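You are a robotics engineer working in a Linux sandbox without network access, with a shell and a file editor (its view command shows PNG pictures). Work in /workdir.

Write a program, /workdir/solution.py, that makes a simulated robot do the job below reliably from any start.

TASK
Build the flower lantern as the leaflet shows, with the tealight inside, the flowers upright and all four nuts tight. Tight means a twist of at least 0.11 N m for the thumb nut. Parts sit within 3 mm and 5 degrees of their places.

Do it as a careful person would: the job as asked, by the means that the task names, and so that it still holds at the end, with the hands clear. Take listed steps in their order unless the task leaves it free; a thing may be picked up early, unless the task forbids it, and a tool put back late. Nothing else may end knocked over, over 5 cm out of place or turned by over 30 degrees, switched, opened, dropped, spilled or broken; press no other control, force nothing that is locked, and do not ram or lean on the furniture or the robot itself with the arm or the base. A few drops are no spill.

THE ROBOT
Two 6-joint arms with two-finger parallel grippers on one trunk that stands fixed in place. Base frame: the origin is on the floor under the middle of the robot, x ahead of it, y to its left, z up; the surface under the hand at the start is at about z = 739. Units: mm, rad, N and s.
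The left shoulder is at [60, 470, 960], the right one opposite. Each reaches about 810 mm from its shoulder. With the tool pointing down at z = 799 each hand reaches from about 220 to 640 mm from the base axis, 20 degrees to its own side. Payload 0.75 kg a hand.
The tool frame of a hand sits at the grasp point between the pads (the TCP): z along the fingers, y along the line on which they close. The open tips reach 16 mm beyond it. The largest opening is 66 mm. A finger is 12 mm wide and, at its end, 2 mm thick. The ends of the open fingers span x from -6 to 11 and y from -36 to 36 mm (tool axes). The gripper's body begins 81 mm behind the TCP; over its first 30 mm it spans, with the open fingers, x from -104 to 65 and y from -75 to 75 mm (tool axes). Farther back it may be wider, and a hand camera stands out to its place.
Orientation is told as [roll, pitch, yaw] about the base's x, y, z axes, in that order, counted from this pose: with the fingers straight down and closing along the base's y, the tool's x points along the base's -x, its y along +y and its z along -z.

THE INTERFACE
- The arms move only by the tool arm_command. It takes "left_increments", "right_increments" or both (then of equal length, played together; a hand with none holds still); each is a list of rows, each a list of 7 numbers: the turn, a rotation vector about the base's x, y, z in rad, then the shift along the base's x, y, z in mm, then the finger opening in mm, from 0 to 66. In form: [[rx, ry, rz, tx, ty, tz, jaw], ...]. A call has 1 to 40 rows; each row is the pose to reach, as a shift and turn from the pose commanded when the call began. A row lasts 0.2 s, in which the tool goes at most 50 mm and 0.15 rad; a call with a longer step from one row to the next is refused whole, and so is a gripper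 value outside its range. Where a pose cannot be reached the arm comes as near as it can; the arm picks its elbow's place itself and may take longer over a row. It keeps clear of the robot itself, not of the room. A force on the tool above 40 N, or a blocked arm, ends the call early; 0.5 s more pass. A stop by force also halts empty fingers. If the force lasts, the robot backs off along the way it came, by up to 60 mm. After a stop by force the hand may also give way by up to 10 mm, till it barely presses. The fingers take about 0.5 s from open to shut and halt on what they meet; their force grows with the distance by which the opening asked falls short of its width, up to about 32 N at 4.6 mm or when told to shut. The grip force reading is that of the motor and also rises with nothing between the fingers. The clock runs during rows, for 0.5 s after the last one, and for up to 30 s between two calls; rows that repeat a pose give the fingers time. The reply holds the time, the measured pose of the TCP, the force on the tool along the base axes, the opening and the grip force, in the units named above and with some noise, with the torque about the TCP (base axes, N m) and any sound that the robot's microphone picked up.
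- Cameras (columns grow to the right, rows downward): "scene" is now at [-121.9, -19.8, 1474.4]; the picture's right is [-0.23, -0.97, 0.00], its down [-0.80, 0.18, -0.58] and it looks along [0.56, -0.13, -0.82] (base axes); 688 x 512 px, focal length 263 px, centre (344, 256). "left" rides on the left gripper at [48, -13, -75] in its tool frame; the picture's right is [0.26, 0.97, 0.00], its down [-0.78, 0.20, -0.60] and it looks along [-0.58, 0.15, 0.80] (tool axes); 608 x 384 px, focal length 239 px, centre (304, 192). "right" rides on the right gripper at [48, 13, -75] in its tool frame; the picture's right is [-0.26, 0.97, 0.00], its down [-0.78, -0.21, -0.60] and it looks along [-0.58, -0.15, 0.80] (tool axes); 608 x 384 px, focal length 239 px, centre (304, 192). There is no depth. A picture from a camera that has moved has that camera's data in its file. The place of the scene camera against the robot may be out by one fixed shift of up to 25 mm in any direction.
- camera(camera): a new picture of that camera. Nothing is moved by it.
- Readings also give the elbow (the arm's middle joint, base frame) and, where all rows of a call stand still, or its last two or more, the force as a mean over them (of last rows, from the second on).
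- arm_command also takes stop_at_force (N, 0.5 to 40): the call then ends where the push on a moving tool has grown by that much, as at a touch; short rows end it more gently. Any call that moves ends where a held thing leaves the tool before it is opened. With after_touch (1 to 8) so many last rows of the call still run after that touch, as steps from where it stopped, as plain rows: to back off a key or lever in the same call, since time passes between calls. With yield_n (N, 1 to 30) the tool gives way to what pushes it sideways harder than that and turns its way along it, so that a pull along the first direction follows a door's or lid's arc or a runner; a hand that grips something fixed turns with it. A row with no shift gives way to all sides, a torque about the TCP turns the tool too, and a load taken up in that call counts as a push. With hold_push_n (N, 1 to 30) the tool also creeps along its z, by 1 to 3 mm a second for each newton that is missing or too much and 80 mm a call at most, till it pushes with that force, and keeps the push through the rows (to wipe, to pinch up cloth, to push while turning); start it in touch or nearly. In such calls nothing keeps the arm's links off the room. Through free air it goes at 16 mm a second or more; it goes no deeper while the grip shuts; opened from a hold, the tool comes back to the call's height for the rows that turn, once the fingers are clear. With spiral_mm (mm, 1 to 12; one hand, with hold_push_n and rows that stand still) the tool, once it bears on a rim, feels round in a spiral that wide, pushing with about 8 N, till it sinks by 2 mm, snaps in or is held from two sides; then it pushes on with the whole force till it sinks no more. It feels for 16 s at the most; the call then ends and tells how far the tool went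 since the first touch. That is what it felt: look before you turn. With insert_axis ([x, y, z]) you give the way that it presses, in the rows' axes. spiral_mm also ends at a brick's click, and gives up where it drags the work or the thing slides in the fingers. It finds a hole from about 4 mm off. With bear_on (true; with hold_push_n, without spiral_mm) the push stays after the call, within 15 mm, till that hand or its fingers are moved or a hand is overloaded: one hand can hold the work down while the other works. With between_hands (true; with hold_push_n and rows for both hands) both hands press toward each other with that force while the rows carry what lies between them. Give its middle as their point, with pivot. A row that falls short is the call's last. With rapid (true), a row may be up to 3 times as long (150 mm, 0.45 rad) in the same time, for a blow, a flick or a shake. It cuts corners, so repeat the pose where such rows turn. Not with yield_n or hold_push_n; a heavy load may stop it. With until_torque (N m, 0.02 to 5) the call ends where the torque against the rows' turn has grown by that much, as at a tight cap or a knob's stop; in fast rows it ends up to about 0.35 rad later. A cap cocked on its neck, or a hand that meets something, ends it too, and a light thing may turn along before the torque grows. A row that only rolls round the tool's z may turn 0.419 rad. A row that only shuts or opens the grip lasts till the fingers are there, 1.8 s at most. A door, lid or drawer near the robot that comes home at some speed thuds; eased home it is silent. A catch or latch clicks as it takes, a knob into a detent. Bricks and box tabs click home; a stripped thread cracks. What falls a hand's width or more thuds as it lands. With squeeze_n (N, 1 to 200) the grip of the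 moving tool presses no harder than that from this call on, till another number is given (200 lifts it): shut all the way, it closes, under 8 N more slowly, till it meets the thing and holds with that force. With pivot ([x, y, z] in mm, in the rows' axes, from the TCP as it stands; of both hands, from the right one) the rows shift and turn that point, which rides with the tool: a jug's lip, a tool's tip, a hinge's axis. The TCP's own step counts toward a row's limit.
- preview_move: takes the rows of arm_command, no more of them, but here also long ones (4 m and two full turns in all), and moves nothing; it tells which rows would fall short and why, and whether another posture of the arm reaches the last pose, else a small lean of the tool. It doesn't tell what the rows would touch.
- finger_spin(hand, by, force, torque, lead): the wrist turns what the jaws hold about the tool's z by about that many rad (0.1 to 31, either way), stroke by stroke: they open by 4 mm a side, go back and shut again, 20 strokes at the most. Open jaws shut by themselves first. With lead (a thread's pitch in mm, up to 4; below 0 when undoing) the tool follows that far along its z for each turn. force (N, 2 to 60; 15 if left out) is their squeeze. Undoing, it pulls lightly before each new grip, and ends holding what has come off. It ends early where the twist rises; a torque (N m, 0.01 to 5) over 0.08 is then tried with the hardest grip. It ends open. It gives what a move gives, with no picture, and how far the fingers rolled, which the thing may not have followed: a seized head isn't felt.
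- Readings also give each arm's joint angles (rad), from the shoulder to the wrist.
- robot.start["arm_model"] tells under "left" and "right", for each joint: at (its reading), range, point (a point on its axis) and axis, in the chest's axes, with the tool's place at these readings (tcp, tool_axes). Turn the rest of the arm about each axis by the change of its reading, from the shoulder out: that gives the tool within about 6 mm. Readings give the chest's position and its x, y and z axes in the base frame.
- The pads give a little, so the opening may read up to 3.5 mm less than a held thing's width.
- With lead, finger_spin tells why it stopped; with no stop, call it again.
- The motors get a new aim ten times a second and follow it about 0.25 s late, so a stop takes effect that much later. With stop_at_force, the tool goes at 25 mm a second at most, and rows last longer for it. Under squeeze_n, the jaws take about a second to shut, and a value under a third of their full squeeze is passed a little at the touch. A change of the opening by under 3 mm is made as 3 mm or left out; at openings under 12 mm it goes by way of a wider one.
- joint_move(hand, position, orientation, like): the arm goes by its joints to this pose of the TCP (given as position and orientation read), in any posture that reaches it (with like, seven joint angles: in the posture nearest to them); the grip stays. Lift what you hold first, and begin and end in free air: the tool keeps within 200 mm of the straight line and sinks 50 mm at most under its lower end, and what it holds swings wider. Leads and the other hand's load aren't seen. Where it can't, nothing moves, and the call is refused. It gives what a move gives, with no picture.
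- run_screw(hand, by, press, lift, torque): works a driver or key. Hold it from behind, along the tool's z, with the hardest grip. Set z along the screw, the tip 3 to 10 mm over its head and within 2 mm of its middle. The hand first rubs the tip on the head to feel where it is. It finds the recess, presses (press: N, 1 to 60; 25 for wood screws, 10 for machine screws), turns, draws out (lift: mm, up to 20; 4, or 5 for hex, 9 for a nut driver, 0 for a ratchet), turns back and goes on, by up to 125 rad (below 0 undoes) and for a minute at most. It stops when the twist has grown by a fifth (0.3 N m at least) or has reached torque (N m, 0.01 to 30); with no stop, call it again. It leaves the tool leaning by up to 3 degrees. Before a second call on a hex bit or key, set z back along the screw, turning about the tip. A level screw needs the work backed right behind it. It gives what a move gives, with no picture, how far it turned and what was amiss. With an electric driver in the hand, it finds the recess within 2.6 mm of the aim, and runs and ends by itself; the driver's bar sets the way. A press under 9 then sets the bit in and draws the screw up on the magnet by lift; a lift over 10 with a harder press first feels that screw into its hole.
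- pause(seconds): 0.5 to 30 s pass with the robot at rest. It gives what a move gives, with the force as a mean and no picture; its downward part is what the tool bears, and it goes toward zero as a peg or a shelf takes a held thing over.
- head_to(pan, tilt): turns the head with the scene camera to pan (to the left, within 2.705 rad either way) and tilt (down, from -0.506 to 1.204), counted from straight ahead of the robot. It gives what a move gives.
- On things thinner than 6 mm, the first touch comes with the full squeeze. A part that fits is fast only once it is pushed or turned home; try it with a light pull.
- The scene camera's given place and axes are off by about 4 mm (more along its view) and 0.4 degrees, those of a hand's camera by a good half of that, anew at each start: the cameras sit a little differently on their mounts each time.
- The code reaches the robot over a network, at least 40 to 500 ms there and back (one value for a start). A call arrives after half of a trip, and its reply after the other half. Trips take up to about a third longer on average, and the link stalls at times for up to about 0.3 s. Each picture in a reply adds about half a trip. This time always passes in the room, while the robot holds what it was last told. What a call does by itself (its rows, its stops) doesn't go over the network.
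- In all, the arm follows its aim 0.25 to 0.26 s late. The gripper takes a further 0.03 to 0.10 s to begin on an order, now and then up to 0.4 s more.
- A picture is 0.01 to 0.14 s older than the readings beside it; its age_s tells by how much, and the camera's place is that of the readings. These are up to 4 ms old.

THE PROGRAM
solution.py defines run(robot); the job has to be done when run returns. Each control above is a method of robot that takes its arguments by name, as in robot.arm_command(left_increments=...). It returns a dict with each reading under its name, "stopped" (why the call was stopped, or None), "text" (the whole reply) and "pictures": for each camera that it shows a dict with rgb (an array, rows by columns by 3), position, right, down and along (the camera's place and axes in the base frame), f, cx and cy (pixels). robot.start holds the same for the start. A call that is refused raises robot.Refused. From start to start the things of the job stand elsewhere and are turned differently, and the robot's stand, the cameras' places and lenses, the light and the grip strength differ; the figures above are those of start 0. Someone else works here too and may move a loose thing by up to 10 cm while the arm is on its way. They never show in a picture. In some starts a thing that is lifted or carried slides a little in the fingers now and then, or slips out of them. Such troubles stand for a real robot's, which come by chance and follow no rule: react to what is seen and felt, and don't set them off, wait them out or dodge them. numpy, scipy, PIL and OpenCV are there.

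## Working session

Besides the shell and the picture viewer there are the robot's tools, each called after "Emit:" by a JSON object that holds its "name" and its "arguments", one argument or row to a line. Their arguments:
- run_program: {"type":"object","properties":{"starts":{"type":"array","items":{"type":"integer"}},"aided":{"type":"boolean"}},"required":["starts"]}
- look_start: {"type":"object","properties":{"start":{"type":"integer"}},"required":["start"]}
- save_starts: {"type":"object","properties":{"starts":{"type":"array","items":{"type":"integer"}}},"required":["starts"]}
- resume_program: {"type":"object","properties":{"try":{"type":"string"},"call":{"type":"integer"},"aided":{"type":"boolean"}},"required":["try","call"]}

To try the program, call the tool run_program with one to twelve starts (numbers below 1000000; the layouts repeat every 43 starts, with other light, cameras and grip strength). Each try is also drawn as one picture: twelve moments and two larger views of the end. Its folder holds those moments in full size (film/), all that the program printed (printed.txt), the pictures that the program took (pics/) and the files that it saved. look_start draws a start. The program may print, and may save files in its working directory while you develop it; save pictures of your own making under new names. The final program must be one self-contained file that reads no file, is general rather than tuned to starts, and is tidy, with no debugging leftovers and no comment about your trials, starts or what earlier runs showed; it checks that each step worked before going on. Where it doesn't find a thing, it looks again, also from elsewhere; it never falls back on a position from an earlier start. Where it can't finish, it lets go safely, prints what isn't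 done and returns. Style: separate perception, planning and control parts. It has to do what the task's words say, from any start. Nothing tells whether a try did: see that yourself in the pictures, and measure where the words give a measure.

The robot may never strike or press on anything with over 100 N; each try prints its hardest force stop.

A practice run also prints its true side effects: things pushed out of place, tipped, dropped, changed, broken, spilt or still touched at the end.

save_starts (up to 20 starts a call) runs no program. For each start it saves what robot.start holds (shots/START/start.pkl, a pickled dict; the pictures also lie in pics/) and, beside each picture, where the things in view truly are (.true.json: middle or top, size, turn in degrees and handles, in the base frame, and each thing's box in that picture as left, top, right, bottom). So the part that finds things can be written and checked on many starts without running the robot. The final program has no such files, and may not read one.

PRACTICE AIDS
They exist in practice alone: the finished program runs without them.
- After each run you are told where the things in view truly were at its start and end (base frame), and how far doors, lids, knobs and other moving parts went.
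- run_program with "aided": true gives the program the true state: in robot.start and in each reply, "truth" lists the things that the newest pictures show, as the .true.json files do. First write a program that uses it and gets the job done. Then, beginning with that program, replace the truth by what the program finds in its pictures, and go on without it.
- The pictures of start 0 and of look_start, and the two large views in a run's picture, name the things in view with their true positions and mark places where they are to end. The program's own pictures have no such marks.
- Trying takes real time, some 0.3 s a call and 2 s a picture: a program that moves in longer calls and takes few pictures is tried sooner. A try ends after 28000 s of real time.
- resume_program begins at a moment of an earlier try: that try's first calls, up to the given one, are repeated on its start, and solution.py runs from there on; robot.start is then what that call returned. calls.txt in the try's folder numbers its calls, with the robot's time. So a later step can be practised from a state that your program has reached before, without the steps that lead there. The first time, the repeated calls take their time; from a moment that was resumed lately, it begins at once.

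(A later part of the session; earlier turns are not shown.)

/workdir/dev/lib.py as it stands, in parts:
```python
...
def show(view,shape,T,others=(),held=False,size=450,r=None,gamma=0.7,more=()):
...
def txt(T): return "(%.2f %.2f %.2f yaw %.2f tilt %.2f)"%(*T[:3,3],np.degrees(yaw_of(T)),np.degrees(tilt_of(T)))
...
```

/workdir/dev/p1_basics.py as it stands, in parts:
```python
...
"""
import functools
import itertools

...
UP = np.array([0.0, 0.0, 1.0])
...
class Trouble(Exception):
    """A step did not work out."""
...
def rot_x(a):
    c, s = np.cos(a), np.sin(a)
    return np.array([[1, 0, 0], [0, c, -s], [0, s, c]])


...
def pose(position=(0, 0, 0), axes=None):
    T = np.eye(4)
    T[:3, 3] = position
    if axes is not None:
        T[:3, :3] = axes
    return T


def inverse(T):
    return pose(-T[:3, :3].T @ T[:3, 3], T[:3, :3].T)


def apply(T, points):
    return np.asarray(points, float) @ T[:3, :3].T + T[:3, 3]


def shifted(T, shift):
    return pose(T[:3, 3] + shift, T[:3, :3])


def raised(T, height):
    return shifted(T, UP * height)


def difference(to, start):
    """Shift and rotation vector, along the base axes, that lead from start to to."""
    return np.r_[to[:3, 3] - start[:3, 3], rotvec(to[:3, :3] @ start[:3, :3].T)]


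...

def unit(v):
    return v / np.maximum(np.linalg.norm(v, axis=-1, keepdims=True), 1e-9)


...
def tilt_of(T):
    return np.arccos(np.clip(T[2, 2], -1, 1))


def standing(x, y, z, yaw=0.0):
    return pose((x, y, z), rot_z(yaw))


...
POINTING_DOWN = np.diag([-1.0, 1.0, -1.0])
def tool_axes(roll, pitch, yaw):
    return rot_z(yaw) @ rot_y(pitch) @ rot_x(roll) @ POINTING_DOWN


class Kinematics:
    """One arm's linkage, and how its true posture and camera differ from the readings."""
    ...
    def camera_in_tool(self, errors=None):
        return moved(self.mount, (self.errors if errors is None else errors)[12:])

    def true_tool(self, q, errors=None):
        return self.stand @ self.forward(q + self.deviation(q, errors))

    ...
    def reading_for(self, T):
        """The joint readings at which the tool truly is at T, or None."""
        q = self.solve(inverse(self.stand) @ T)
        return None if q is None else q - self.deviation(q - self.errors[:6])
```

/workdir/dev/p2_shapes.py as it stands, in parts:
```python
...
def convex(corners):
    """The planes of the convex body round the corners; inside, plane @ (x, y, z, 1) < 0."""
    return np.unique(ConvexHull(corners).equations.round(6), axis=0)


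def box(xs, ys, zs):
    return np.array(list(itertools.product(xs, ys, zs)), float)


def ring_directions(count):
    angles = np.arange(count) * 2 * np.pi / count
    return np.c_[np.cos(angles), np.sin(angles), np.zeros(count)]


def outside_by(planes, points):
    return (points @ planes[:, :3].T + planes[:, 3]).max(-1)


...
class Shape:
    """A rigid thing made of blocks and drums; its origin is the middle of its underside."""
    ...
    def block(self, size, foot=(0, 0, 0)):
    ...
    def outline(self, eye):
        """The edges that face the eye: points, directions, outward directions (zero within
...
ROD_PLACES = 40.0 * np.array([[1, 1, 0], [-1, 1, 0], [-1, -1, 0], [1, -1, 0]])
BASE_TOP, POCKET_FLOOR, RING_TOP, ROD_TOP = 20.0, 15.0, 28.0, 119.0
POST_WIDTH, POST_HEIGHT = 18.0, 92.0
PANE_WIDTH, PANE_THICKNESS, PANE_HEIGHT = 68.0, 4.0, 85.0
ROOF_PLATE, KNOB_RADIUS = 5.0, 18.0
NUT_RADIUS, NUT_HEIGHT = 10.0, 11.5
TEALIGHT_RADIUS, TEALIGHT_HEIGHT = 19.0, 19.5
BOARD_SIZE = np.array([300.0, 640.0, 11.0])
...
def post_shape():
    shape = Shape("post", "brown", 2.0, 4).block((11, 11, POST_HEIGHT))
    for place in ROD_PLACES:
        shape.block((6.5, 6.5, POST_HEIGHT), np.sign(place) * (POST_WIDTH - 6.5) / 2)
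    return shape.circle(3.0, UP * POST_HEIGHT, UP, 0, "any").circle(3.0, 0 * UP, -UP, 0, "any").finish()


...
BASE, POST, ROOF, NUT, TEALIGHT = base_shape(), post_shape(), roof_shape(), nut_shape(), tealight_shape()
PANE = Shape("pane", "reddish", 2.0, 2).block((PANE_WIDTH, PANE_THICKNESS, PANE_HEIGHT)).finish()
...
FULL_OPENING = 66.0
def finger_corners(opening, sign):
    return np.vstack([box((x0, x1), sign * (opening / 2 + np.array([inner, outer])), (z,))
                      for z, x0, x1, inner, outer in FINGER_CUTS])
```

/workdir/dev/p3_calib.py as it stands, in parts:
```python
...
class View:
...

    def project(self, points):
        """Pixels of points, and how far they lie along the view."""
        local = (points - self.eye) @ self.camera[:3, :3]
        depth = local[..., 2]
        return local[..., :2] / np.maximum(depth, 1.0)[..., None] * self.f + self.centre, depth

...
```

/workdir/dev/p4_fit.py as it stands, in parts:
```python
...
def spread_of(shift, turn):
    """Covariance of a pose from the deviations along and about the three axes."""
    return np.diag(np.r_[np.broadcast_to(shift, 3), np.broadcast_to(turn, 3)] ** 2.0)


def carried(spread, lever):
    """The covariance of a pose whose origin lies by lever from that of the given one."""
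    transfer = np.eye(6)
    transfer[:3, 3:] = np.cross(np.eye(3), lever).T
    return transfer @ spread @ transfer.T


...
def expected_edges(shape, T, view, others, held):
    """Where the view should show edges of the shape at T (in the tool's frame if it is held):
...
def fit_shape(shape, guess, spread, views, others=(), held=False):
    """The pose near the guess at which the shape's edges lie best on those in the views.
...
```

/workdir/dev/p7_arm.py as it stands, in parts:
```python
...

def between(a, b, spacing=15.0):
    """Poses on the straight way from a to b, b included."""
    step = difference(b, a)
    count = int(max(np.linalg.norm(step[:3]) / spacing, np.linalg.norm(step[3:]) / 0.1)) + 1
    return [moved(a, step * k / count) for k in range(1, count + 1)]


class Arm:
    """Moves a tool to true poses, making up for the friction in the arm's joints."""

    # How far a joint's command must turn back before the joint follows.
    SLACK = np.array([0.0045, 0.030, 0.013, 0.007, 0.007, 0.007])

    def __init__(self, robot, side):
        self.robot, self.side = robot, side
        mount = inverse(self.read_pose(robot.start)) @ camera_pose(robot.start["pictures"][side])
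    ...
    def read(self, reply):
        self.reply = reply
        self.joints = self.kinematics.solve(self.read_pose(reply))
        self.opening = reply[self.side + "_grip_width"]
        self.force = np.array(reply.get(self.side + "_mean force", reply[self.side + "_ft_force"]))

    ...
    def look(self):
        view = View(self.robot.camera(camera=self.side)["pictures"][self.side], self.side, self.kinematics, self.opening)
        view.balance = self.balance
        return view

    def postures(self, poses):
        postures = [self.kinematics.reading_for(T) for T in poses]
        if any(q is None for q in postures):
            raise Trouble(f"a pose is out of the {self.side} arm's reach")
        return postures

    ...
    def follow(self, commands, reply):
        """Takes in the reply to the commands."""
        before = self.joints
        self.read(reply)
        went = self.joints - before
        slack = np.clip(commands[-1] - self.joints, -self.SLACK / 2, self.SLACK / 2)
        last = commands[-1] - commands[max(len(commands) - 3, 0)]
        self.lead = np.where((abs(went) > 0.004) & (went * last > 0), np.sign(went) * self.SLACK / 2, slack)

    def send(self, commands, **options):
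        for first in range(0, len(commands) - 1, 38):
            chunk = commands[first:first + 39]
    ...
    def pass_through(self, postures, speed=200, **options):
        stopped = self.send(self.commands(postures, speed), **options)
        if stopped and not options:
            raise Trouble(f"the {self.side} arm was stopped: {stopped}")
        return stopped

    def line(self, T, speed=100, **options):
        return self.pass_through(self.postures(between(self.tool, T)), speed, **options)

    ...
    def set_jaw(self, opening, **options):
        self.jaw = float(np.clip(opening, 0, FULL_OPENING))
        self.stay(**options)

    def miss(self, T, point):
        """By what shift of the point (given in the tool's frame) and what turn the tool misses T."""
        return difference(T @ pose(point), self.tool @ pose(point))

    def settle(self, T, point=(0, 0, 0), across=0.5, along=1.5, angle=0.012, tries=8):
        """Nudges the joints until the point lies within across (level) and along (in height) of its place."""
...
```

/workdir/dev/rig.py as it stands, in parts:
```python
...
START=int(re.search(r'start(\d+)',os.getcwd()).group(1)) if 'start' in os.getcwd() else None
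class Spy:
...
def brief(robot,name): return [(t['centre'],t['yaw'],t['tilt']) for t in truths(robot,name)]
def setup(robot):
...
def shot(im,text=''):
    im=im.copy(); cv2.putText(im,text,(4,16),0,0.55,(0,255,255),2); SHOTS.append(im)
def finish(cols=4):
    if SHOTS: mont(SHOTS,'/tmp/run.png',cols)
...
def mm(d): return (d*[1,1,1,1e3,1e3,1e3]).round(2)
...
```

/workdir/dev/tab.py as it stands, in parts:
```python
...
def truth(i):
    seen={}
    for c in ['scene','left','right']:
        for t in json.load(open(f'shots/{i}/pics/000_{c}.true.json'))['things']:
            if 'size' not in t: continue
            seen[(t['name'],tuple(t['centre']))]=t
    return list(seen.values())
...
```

```bash
cd /workdir
cat > dev/p5_world.py <<'E'


# ======================================================================================
# What is known of the bench
# ======================================================================================

RACK = Shape("rack", "tan", 4.0, 2).block((52, 18, 13)).finish()
POST_TOP = POCKET_FLOOR + POST_HEIGHT

# Where the parts belong, in the base's frame, in the leaflet's order.
SEATS = {
    TEALIGHT: [pose(UP * BASE_TOP)],
    POST: [pose(place + UP * POCKET_FLOOR) for place in ROD_PLACES],
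    PANE: [standing(0, 0, BASE_TOP, k * np.pi / 2) @ pose((0, 40, 0)) for k in range(4)],
    ROOF: [pose(UP * POST_TOP)],
    NUT: [pose(place + UP * (POST_TOP + ROOF_PLATE)) for place in ROD_PLACES],
}
# How far above its seat a part first meets what guides it there.
ENTRY = {TEALIGHT: RING_TOP - BASE_TOP, POST: ROD_TOP - POCKET_FLOOR, PANE: POST_TOP - BASE_TOP,
         ROOF: ROD_TOP - POST_TOP, NUT: ROD_TOP - POST_TOP - ROOF_PLATE}


class Part:
    """A thing at its pose; seat is its number among SEATS once it is built in."""

    def __init__(self, shape, T):
        self.shape, self.pose, self.seat = shape, T, None

    @property
    def middle(self):
        return apply(self.pose, self.shape.middle)

    @property
    def skin(self):
        return apply(self.pose, self.shape.skin)


class Bench:
    """The board, the parts and the panes' racks."""

    def __init__(self, board):
        self.board = board  # the pose of the middle of its top
        self.level = board[2, 3]
        self.parts, self.racks = [], []

    @property
    def base(self):
        return self.loose(BASE)[0]

    def loose(self, shape=None):
        return [part for part in self.parts if shape in (None, part.shape) and part.seat is None]

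    def built(self, shape=None):
        return [part for part in self.parts if shape in (None, part.shape) and part.seat is not None]

    def lantern(self):
        return [self.base, *self.built()]

    def open_seats(self, shape):
        return [k for k in range(len(SEATS[shape])) if k not in [part.seat for part in self.built(shape)]]

    def seat_pose(self, shape, seat):
        return self.base.pose @ SEATS[shape][seat]

    def others(self, *parts):
        return [part for part in self.parts + self.racks if part not in parts]

    def move_base(self, T):
        change = T @ inverse(self.base.pose)
        for part in self.lantern():
            part.pose = change @ part.pose

    def beyond_edge(self, points):
        """How far points lie outside the board's outline."""
        return (abs(apply(inverse(self.board), points)[..., :2]) - BOARD_SIZE[:2] / 2).max(-1)

    def height_over_ground(self, points):
        """The distance of points from the board or the table."""
        over = points[..., 2] - self.level
        return np.minimum(np.maximum(over, self.beyond_edge(points)), over + BOARD_SIZE[2])

    def ceiling(self):
        """The height above which all is clear."""
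        return max([self.level + ROD_TOP] + [part.pose[2, 3] + part.shape.height for part in self.built()]) + 18
E
cat > dev/p6_plan.py <<'E'


# ======================================================================================
# Planning
# ======================================================================================

HAND_BLOCKS = (box((-25, 25), (-75, 75), (-100, -73)),     # the fingers' rail
               box((40, 65), (-33, 33), (-115, -72)),      # the camera
               box((-110, 65), (-28, 28), (-140, -93)),    # the brackets
               box((-35, 35), (-35, 35), (-240, -100)))    # the wrist
LEAST_JOINTS = np.array([-2.0, -1.6, 0.1, -2.6, 0.3, -2.9])
MOST_JOINTS = np.array([2.0, 1.15, 2.9, 2.6, 2.1, 2.9])
WRIST_REACH = 592.0
STAND_OFF = 45.0  # from where a thing is looked at before it is gripped


@functools.lru_cache
def hand_model(opening):
    """The planes of the hand's convex pieces, and points along their edges."""
    pieces = [finger_corners(opening, -1), finger_corners(opening, 1), *HAND_BLOCKS]
    return [convex(corners) for corners in pieces], np.vstack(pieces)


class Grip:
    """A way to hold a shape: the tool's pose in the shape's frame, and the width between the pads."""

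    def __init__(self, point, in_tool, width, tilt, yaw=0.0, gap=9.0):
        self.tool = pose(point, tool_axes(0, -tilt, yaw)) @ pose(-np.array(in_tool, float))
        self.width, self.tilt = width, tilt
        self.opening = min(FULL_OPENING, width + 2 * gap)


def tilts(least, most):
    return np.radians([t for t in (*range(-90, -10, 10), *range(-10, 30, 5), *range(30, 91, 10)) if least <= t <= most])


GRIPS = {
    POST: [Grip(UP * (POST_HEIGHT - 15), (2, 0, 6), POST_WIDTH, t) for t in tilts(-70, 70)],
    PANE: [Grip(UP * (PANE_HEIGHT - 12), (2, 0, 6), PANE_THICKNESS, t) for t in tilts(-30, 40)],
    ROOF: [Grip(UP * 22, (1, 0, 6), 2 * KNOB_RADIUS, t, yaw) for t in tilts(0, 30) for yaw in np.arange(4) * np.pi / 8],
    NUT: [Grip(UP * NUT_HEIGHT / 2, (0, 0, 12.5), 2 * NUT_RADIUS, t, gap=7) for t in tilts(-60, 60)],
    TEALIGHT: [Grip(UP * 15, (1.5, 0, 11), 2 * TEALIGHT_RADIUS, t) for t in tilts(-60, 60)],
}
MOST_TILT = {TEALIGHT: 0.1, POST: 0.6, PANE: 0.6, ROOF: 0.6, NUT: 0.0}  # of a grip to build in with


@functools.lru_cache
def symmetries(shape):
    """The poses at which a shape looks as it does at the origin."""
    count = shape.turns or 24
    turns = [standing(0, 0, 0, k * 2 * np.pi / count) for k in range(count)]
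    if shape in (POST, NUT):
        turns += [pose(UP * shape.height, rot_x(np.pi)) @ turn for turn in turns]
    return np.array(turns)


def backed(T, distance):
    return T @ pose((0, 0, -distance))


def wrist_distance(kinematics, tools):
    wrists = tools[..., :3, 3] - Kinematics.HAND * tools[..., :3, 2]
    return np.linalg.norm(wrists - apply(kinematics.stand, kinematics.shoulder), axis=-1)


def stretch_cost(distance):
    return np.where(distance < WRIST_REACH, (np.maximum(distance - 545, 0) / 25) ** 2, np.inf)


class Planner:
    """Chooses hands, grips, places and ways; a cost of infinity stands for impossible."""

    def __init__(self, bench, kinematics):
        self.bench, self.kinematics = bench, kinematics

    def clearance(self, T, opening, obstacles):
        """How far the hand at T stays from the obstacles' points, the ground and the leaflet."""
        solids, corners = hand_model(round(opening))
        corners = apply(T, corners)
        on_board = apply(inverse(self.bench.board), corners)
        behind = BOARD_SIZE[0] / 2 + 45 + 0.5 * on_board[:, 2].clip(0) - on_board[:, 0]
        least = min(behind.min(), 3 * self.bench.height_over_ground(corners).min())
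        points = obstacles[(obstacles > corners.min(0) - 20).all(1) & (obstacles < corners.max(0) + 20).all(1)]
        if len(points):
            points = apply(inverse(T), points)
            least = min(least, *(outside_by(planes, points).min() for planes in solids))
        return least

    def obstacles(self, *without):
        return np.vstack([part.skin for part in self.bench.others(*without)])

    def posture_cost(self, side, T):
        q = self.kinematics[side].reading_for(T)
        if q is None or (q < LEAST_JOINTS).any() or (q > MOST_JOINTS).any():
            return np.inf
        return 0.15 * q[5] ** 2 + 0.3 * q[3] ** 2

    def best_tool(self, side, tools, lift, opening, obstacles, back=0.0):
        """The cheapest of the tool poses, each also to be reached raised by lift and backed by back."""
        kinematics, lifted = self.kinematics[side], tools.copy()
        lifted[:, 2, 3] += lift
        lean = np.arccos(np.clip(-tools[:, 2, 2], -1, 1))
        costs = stretch_cost(np.max([wrist_distance(kinematics, T) for T in (tools, lifted, backed(tools, back))], 0))
        costs = costs + np.where(lean < 1.1, (lean / 0.4) ** 2, np.inf)
        best = np.inf, None
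        for k in np.argsort(costs):
            if costs[k] >= best[0]:
                break
            cost = costs[k] + max(self.posture_cost(side, T) for T in (tools[k], lifted[k]))
            if cost < best[0]:
                room = min(self.clearance(backed(tools[k], d), opening, obstacles) for d in {0, back / 2, back})
                cost += (6 / room) ** 2 if room > 1.5 else np.inf
                if cost < best[0]:
                    best = cost, tools[k]
        return best

    def taking(self, side, part, grip, obstacles):
        """The cost of taking a part with a grip, and the tool's pose for it."""
        tools = part.pose @ symmetries(part.shape) @ grip.tool
        return self.best_tool(side, tools, 25, grip.opening, obstacles, STAND_OFF)

    def putting(self, side, shape, places, held, width, lift, obstacles):
        """The cost of putting a shape, at held in the tool's frame, on the best of the places."""
        upright = [turn for turn in symmetries(shape) if turn[2, 2] > 0]
        tools = np.array([place @ turn @ inverse(held) for place in places for turn in upright])
        return self.best_tool(side, tools, lift, width + 5, obstacles)

    def building(self, side, shape, seat, held, width, obstacles):
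        return self.putting(side, shape, [self.bench.seat_pose(shape, seat)], held, width, ENTRY[shape] + 12, obstacles)

    def building_grips(self, shape, seats):
        """The (cost, side, grip, seat) with which the shape can be built in."""
        obstacles = self.obstacles()
        options = [(self.building(side, shape, seat, inverse(grip.tool), grip.width, obstacles)[0], side, grip, seat)
                   for side in SIDES for grip in GRIPS[shape] if abs(grip.tilt) <= MOST_TILT[shape] for seat in seats]
        return sorted((option for option in options if option[0] < np.inf), key=lambda option: option[0])

    def direct(self, parts, options):
        """The cheapest (part, side, grip, seat) that builds in one of the parts, or None."""
        best = np.inf, None
        for part in parts:
            obstacles, tried = self.obstacles(part), set()
            for cost, side, grip, seat in options:
                if cost < best[0] and (side, grip) not in tried:
                    tried.add((side, grip))
                    cost += self.taking(side, part, grip, obstacles)[0]
                    if cost < best[0]:
                        best = cost, (part, side, grip, seat)
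        return best[1]

    def lowest(self, T, load):
        """The height of the lowest point of the hand and of load, points in its frame."""
        return apply(T, np.vstack([hand_model(round(FULL_OPENING))[1], load]))[:, 2].min()

    def aloft(self, side, T, load):
        """T raised over all on the bench, and drawn toward the shoulder as far as that needs."""
        kinematics = self.kinematics[side]
        T = raised(T, max(0, self.bench.ceiling() - self.lowest(T, load)))
        inward = unit((kinematics.shoulder - T[:3, 3] + Kinematics.HAND * T[:3, 2]) * [1, 1, 0])
        while wrist_distance(kinematics, T) > WRIST_REACH + 4:
            T = shifted(T, 2 * inward)
        return T

    def way(self, side, start, goal, load):
        """Tool poses that lead from start to goal: up, across and down, unless it is near."""
        step = difference(goal, start)
        if np.hypot(*step[:2]) < 12 and np.linalg.norm(step[3:]) < 0.12:
            return between(start, goal)
        kinematics = self.kinematics[side]
        up, over = (self.aloft(side, T, load) for T in (start, goal))
        a, b = (kinematics.reading_for(T) for T in (up, over))
        across = [self.aloft(side, kinematics.true_tool(q), load) for q in np.linspace(a, b, 2 + int(abs(b - a).max() / 0.15))]
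        return between(start, up) + across[1:] + between(over, goal)
E
python3 - <<'E'
s=open('/workdir/dev/p7_arm.py').read()
i=s.index("def between("); j=s.index("class Arm:")
b=s[i:j]; s=s[:i]+s[j:]
s=s.replace('''        self.lead = np.where((abs(went) > 0.004) & (went * last > 0), np.sign(went) * self.SLACK / 2, slack)
''','''        self.lead = np.where((abs(went) > 0.004) & (went * last > 0), np.sign(went) * self.SLACK / 2, slack)
        if reply["stopped"]:
            self.lead = np.zeros(6)
''')
open('/workdir/dev/p7_arm.py','w').write(s)
s=open('/workdir/dev/p1_basics.py').read()
s=s.replace("def unit(v):",b+"def unit(v):")
open('/workdir/dev/p1_basics.py','w').write(s)
E
cat > dev/p8_skills.py <<'E'


# ======================================================================================
# Control: the hands' skills
# ======================================================================================

PARKED = {side: pose((260, 440 * sign, 1000), POINTING_DOWN) for side, sign in SIDES.items()}


class Hand:
    """An arm that takes, carries and puts the bench's parts."""

    def __init__(self, arm, bench, planner):
        self.arm, self.side, self.bench, self.planner = arm, arm.side, bench, planner
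        self.part = self.held = self.width = None  # what it holds, at which pose in the tool's frame

    def travel(self, T):
        load = np.zeros((0, 3)) if self.part is None else apply(self.held, self.part.shape.skin[::7])
        self.arm.pass_through(self.arm.postures(self.planner.way(self.side, self.arm.tool, T, load)))
        self.carry()

    def park(self):
        if np.linalg.norm(difference(self.arm.tool, PARKED[self.side])[:3]) > 40:
            self.travel(PARKED[self.side])

    def carry(self):
        if self.part is not None:
            self.part.pose = self.arm.tool @ self.held

    def locate(self, part, views, shift=3.0):
        """Corrects the pose of a part that stands on the bench."""
        flat = tilt_of(part.pose) < 0.1
        lean = 0.03 if part.shape is PANE else 0.003 if flat else 0.1
        spread = spread_of([shift, shift, 0.4 if flat else 1.5], [lean, lean, shift / max(part.shape.radius, 40)])
        others = self.bench.others(*(self.bench.lantern() if part.shape is BASE and False else [part]))
        fit = fit_shape(part.shape, part.pose, spread, views, others)
        log("   locate", part.shape.name, txt(fit.pose), mm(difference(fit.pose, part.pose)), "%.2f %d" % (fit.support, fit.seen))
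        debug(views[-1], part.shape, fit.pose, others, False)
        if fit.support < 0.5:
            raise Trouble(f"the {part.shape.name} is not where it was")
        if part.shape is BASE:
            self.bench.move_base(fit.pose)
        part.pose = fit.pose

    def feel_held(self, view):
        """Corrects the pose of the held part in the tool's frame."""
        spread = carried(spread_of([1.5, 0.7, 1.0], [0.01, 0.04, 0.015]), self.held[:3, 3] - (0, 0, 8))
        fit = fit_shape(self.part.shape, self.held, spread, [view], held=True)
        log("   held", mm(difference(fit.pose, self.held)), "%.2f %d" % (fit.support, fit.seen))
        debug(view, self.part.shape, fit.pose, (), True)
        self.held = fit.pose
        self.carry()

    def take(self, part, grip):
        arm = self.arm
        tool = self.planner.taking(self.side, part, grip, self.planner.obstacles(part))[1]
        in_part = inverse(part.pose) @ tool
        arm.jaw = grip.opening
        self.travel(backed(tool, STAND_OFF))
        self.locate(part, [arm.look()])
        tool = part.pose @ in_part
        arm.line(backed(tool, 22))
        arm.line(backed(tool, 5), 60)
        arm.settle(tool, across=1.0, along=1.0, angle=0.02, tries=3)
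        log("   at grip", mm(arm.miss(tool, (0, 0, 0))))
        arm.set_jaw(0)
        log("   width", arm.opening)
        if abs(arm.opening - grip.width + 1) > 2.5:
            raise Trouble(f"the grip missed the {part.shape.name}")
        self.part, self.width = part, grip.width
        self.held = inverse(arm.tool) @ tool @ inverse(grip.tool)
        arm.line(raised(arm.tool, 25), 60)
        self.feel_held(arm.look())

    def let_go(self, gap=2.5):
        self.carry()
        self.arm.set_jaw(self.width + 2 * gap)
        self.part = None

    def viewpoint(self, near, part):
        """A pose level with near from which the camera shows the part well."""
        kinematics, best = self.arm.kinematics, (-np.inf, near)
        for shift in np.vstack([np.zeros(3), 45 * ring_directions(8), 90 * ring_directions(8)]):
            T = shifted(near, shift)
            if wrist_distance(kinematics, T) < WRIST_REACH:
                view = self.last_view.moved_to(T)
                others = self.bench.others(part, self.part) + ([Part(self.part.shape, T @ self.held)] if self.part else [])
                length = np.minimum(expected_edges(part.shape, part.pose, view, others, False)[4], 3).sum()
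                best = max(best, (min(length, 800) - 3 * np.linalg.norm(shift), T), key=lambda pair: pair[0])
        return best[1]

    def press(self, T, depth, speed=20, **options):
        """Goes down to depth below T; returns how far above T the tool then is."""
        self.arm.line(raised(T, -depth), speed, **options)
        self.carry()
        return self.arm.tool[2, 3] - T[2, 3]

    def bring(self, seat):
        """Brings the held part over its seat and returns the tool's pose for the seat."""
        arm, bench, shape = self.arm, self.bench, self.part.shape
        tool = self.planner.building(self.side, shape, seat, self.held, self.width, self.planner.obstacles(self.part))[1]
        if tool is None:
            raise Trouble(f"the {shape.name} can't be built in as it is held")
        in_base = inverse(bench.base.pose) @ tool @ self.held
        self.last_view = arm.look()
        self.travel(self.viewpoint(self.planner.aloft(self.side, raised(tool, ENTRY[shape] + 12), apply(self.held, shape.skin[::7])), bench.base))
        view = arm.look()
        self.feel_held(view)
        self.locate(bench.base, [view])
        return bench.base.pose @ in_base @ inverse(self.held)
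E
python3 - <<'E'
s=open('/workdir/dev/p3_calib.py').read()
s=s.replace('''    def project(self, points):''','''    def moved_to(self, tool):
        """The view's geometry with the tool at another pose."""
        view = copy.copy(self)
        view.free, view.tool, view.camera = self.free, tool, tool @ self.kinematics.camera_in_tool()
        view.eye = view.camera[:3, 3]
        return view

    def project(self, points):''')
open('/workdir/dev/p3_calib.py','w').write(s)
s=open('/workdir/dev/p1_basics.py').read().replace("import functools\n","import copy\nimport functools\n")
open('/workdir/dev/p1_basics.py','w').write(s)
s=open('/workdir/dev/p2_shapes.py').read().replace("np.sign(place) * (POST_WIDTH - 6.5) / 2","np.sign(place) * (POST_WIDTH - 6.6) / 2")
open('/workdir/dev/p2_shapes.py','w').write(s)
E
cat >> dev/rig.py <<'E'
log=print
DEBUG=[True]
def debug(view,shape,T,others,held):
    if DEBUG[0]: shot(show(view,shape,T,others,held,size=360),shape.name+(' held' if held else ''))
NAMES={'lantern base':BASE,'battery tealight':TEALIGHT,'lantern roof':ROOF,'grooved post':POST,'flower pane':PANE,'thumb nut':NUT}
def true_bench():
    from tab import truth
    cwd=os.getcwd(); os.chdir('/workdir'); T=truth(START%43); os.chdir(cwd)
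    b=[t for t in T if 'board' in t['name']][0]['centre']; bench=Bench(standing(b[0],b[1],750.4))
    for t in T:
        if t['name'] in NAMES:
            sh=NAMES[t['name']]; bench.parts.append(Part(sh,standing(*t['centre'][:2],750.4,np.radians(t['yaw']))))
            if sh is PANE: bench.racks.append(Part(RACK,bench.parts[-1].pose))
    return bench
def save_state(name,bench,H): pickle.dump(([(p.shape.name,p.pose,p.seat) for p in bench.parts],{k:(h.arm.lead,h.arm.jaw) for k,h in H.items()}),open('/workdir/dev/cal/state_%d_%s.pkl'%(START,name),'wb'))
def load_state(name,bench,H):
    P,a=pickle.load(open('/workdir/dev/cal/state_%d_%s.pkl'%(START,name),'rb')); S={s.name:s for s in NAMES.values()}; bench.parts=[]
    for n,T,seat in P: bench.parts.append(Part(S[n],T)); bench.parts[-1].seat=seat
    for k in H: H[k].arm.lead,H[k].arm.jaw=a[k]
def rig(robot):
    A=setup(robot); bench=true_bench(); planner=Planner(bench,{k:A[k].kinematics for k in A})
    return bench,planner,{k:Hand(A[k],bench,planner) for k in A}
E
cat > solution.py <<'E'
exec(open('/workdir/dev/rig.py').read())
def run(robot):
    robot=Spy(robot)
    try: body(robot)
    finally: finish(5); pickle.dump(robot.log,open('log.pkl','wb'))
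def body(robot):
    bench,planner,H=rig(robot)
    for n,shape in enumerate([TEALIGHT]+[POST]*4):
        DEBUG[0]=n<2
        t=time.time(); opts=planner.building_grips(shape,bench.open_seats(shape)); plan=planner.direct(bench.loose(shape),opts)
        if plan is None: print('no plan',shape.name,[(round(o[0],1),o[1],round(o[2].tilt,2)) for o in opts]); continue
        part,side,grip,seat=plan; h=H[side]; arm=h.arm
        print(shape.name,side,grip.tilt,seat,'plan %.1fs'%(time.time()-t),'t',arm.reply['t'])
        H['left' if side=='right' else 'right'].park()
        h.take(part,grip); tool=h.bring(seat); E=ENTRY[shape]; p=h.held[:3,3]
        h.travel(raised(tool,E+12)); arm.line(raised(tool,E+3),20); arm.settle(raised(tool,E+3),p,across=0.8,tries=3); print('   above',mm(arm.miss(raised(tool,E+3),p)))
        if E>20:
            print('   in',h.press(raised(tool,E),9),mm(arm.miss(tool,p)),arm.force)
            print('   down',h.press(tool,-10,stop_at_force=10),mm(arm.miss(tool,p)),arm.force,arm.reply['stopped'])
        print('   seat',h.press(tool,5),mm(arm.miss(tool,p)),arm.force)
        h.let_go(); part.seat=seat; print('   open',mm(arm.miss(tool,p)))
        arm.line(raised(tool,45),60); h.locate(part,[arm.look()],1.0); print('   rel',txt(inverse(bench.seat_pose(shape,seat))@part.pose),brief(robot,'base'),brief(robot,shape.name))
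    save_state('posts',bench,H); print('calls',robot.n)
E
```

```text
(no output)
```

Emit:
{"name": "run_program", "arguments": {
  "starts": [3],
  "aided": true
}}

```text
start 3: the program ran to its end; ended at 143 s after 88 calls; force stops 0; side effects: none; picture: runs/015_start3/film.png
truly, at the start (base frame, mm): lantern base middle [307.0, -18.0, 809.0], turned -99.0 degrees; battery tealight middle [523.0, 37.0, 769.0], turned 12.0 degrees; lantern roof middle [302.0, 166.0, 771.0], turned -19.0 degrees; grooved post middle [475.0, 255.0, 796.0], turned -90.0 degrees; flower pane middle [445.0, -140.0, 793.0], turned 0.0 degrees; grooved post middle [475.0, 183.0, 796.0], turned -90.0 degrees; flower pane middle [445.0, -196.0, 793.0], turned 0.0 degrees; grooved post middle [400.0, 255.0, 796.0], turned -90.0 degrees; flower pane middle [445.0, -252.0, 793.0], turned 0.0 degrees; grooved post middle [400.0, 183.0, 796.0], turned -90.0 degrees; flower pane middle [445.0, -308.0, 793.0], turned 0.0 degrees; thumb nut middle [337.0, -199.0, 756.0], turned -39.0 degrees; thumb nut middle [433.0, -44.0, 756.0], turned 175.0 degrees; thumb nut middle [536.0, -246.0, 752.0], turned -30.0 degrees; lantern making board middle [375.0, -20.0, 752.0], turned -90.0 degrees; grey silicone mat middle [478.0, -3.0, 741.0], turned 180.0 degrees
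truly, at the end (base frame, mm): lantern base middle [306.0, -18.0, 809.0], turned -100.0 degrees; battery tealight middle [523.0, 37.0, 769.0], turned 12.0 degrees; lantern roof middle [302.0, 166.0, 771.0], turned -19.0 degrees; grooved post middle [273.0, 28.0, 810.0], turned 170.0 degrees; flower pane middle [445.0, -140.0, 793.0], turned 0.0 degrees; grooved post middle [352.0, 15.0, 810.0], turned 170.0 degrees; flower pane middle [445.0, -196.0, 793.0], turned 0.0 degrees; grooved post middle [260.0, -50.0, 810.0], turned 170.0 degrees; flower pane middle [445.0, -252.0, 793.0], turned 0.0 degrees; grooved post middle [338.0, -64.0, 810.0], turned 170.0 degrees; flower pane middle [445.0, -308.0, 793.0], turned 0.0 degrees; thumb nut middle [337.0, -199.0, 756.0], turned -39.0 degrees; thumb nut middle [433.0, -44.0, 756.0], turned 175.0 degrees; thumb nut middle [504.0, -323.0, 757.0], turned 21.0 degrees; lantern making board middle [375.0, -20.0, 752.0], turned -90.0 degrees; grey silicone mat middle [478.0, -3.0, 741.0], turned 180.0 degrees
55  1.03 11.88] 0.94 578
   rel (-1.10 -0.49 -0.31 yaw 0.71 tilt 0.22) [([306.0, -18.0, 809.0], -99.0, 0)] [([273.0, 28.0, 810.0], 171.0, 0), ([353.0, 15.0, 810.0], 171.0, 0), ([400.0, 255.0, 796.0], -90.0, 0), ([400.0, 183.0, 796.0], -90.0, 0)]
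post left 0.17453292519943295 3 plan 0.2s t 73.1
   locate post (400.68 255.62 750.45 yaw -89.28 tilt 0.19) [ 0.68  0.62  0.05  1.08 -3.19 12.53] 0.97 671
   at grip [-0.56 -0.59 -0.13 -6.59 -0.45 -4.49]
   width 17.2
   held [ -1.37  -0.48  -0.18   5.69 -15.9   -4.47] 0.97 618
   held [-0.01 -0.12 -0.16  1.75 -2.28  6.27] 0.95 618
   locate base (306.56 -17.11 749.98 yaw -99.38 tilt 0.23) [-0.13  0.09 -0.05  2.85 -0.02  4.24] 0.93 778
   above [ 0.61  0.24  0.49  3.35 -1.89  0.15]
   in -6.172275576420475 [ -0.93  -0.19 -97.82   2.71   5.07   2.27] [ 1.2 -1.6  2.2]
   down 13.126705295627858 [  0.69  -1.03 -13.11   6.29  -0.5    4.1 ] [ 0.2 -1.1  2. ] None
   seat -1.0074067151666668 [-0.01 -0.73  1.01  1.21  5.15  0.28] [-1.4  4.5  7.6]
   open [ 0.33 -1.71  7.19 -4.42  1.89  1.51]
   locate post (260.25 -49.74 763.88 yaw -98.80 tilt 0.31) [-0.32 -0.36  0.09  1.32  2.71 10.54] 0.96 584
   rel (-0.31 -0.37 -0.92 yaw 0.59 tilt 0.14) [([306.0, -18.0, 809.0], -99.0, 0)] [([273.0, 28.0, 810.0], 171.0, 0), ([352.0, 15.0, 810.0], 170.0, 0), ([260.0, -51.0, 810.0], 171.0, 0), ([400.0, 183.0, 796.0], -90.0, 0)]
post left 0.4363323129985824 0 plan 0.1s t 106.7
   locate post (400.78 183.42 750.17 yaw -90.06 tilt 0.25) [ 0.78  0.42 -0.23  0.17 -4.32 -1.07] 0.97 911
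   at grip [-0.86  0.06 -0.    1.1   0.96 -2.28]
   width 17.2
   held [ -1.4   -0.79   0.39   0.02 -21.79 -12.29] 0.96 827
   held [ 0.18 -0.05 -0.29  0.66 -1.17  3.69] 0.90 830
   locate base (306.41 -17.69 749.61 yaw -99.55 tilt 0.20) [-0.15 -0.58 -0.38 -1.38 -1.16 -2.97] 0.91 771
   above [ 0.18  0.34  0.89  1.39  0.46 -4.59]
   in -7.810280104027925 [  0.81   0.27 -96.18   9.78  -1.94   3.04] [ 2.2 -2.4  0.3]
   down 17.990929337267175 [  0.17  -1.5  -17.99   9.85   5.43  -4.5 ] [ 1.  -2.9  2.7] None
   seat -0.508017767749152 [ 0.29 -0.15  0.51  0.56  2.13 -0.67] [-4.9  9.2  4.7]
   open [ 1.16 -0.85  5.18 -3.97 -1.58 -2.2 ]
   locate post (338.61 -63.35 764.19 yaw -99.84 tilt 0.25) [-0.29  0.32  0.13  1.29  1.56 -5.63] 0.94 865
   rel (-0.36 -0.65 -0.38 yaw -0.28 tilt 0.05) [([306.0, -18.0, 809.0], -100.0, 0)] [([273.0, 28.0, 810.0], 170.0, 0), ([352.0, 15.0, 810.0], 170.0, 0), ([260.0, -50.0, 810.0], 170.0, 0), ([338.0, -64.0, 810.0], 170.0, 0)]
calls 88
```

```bash
cd /workdir; wc -l dev/*.py solution.py; ls runs
```

```text
   27 dev/kerr.py
   70 dev/kin0.py
   22 dev/lib.py
   16 dev/mont.py
   31 dev/off10.py
  195 dev/p1_basics.py
  190 dev/p2_shapes.py
  176 dev/p3_calib.py
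  128 dev/p4_fit.py
   84 dev/p5_world.py
  173 dev/p6_plan.py
  135 dev/p7_arm.py
  110 dev/p8_skills.py
   76 dev/rig.py
   80 dev/sfm.py
   20 dev/tab.py
    2 dev/views.py
   16 dev/world3.py
   23 solution.py
 1574 total
002_start1
005_start9
006_start16
006_start3
007_start3
008_start3
009_start3
010_start3
011_start3
012_start3
013_start3
014_start3
015_start3
```

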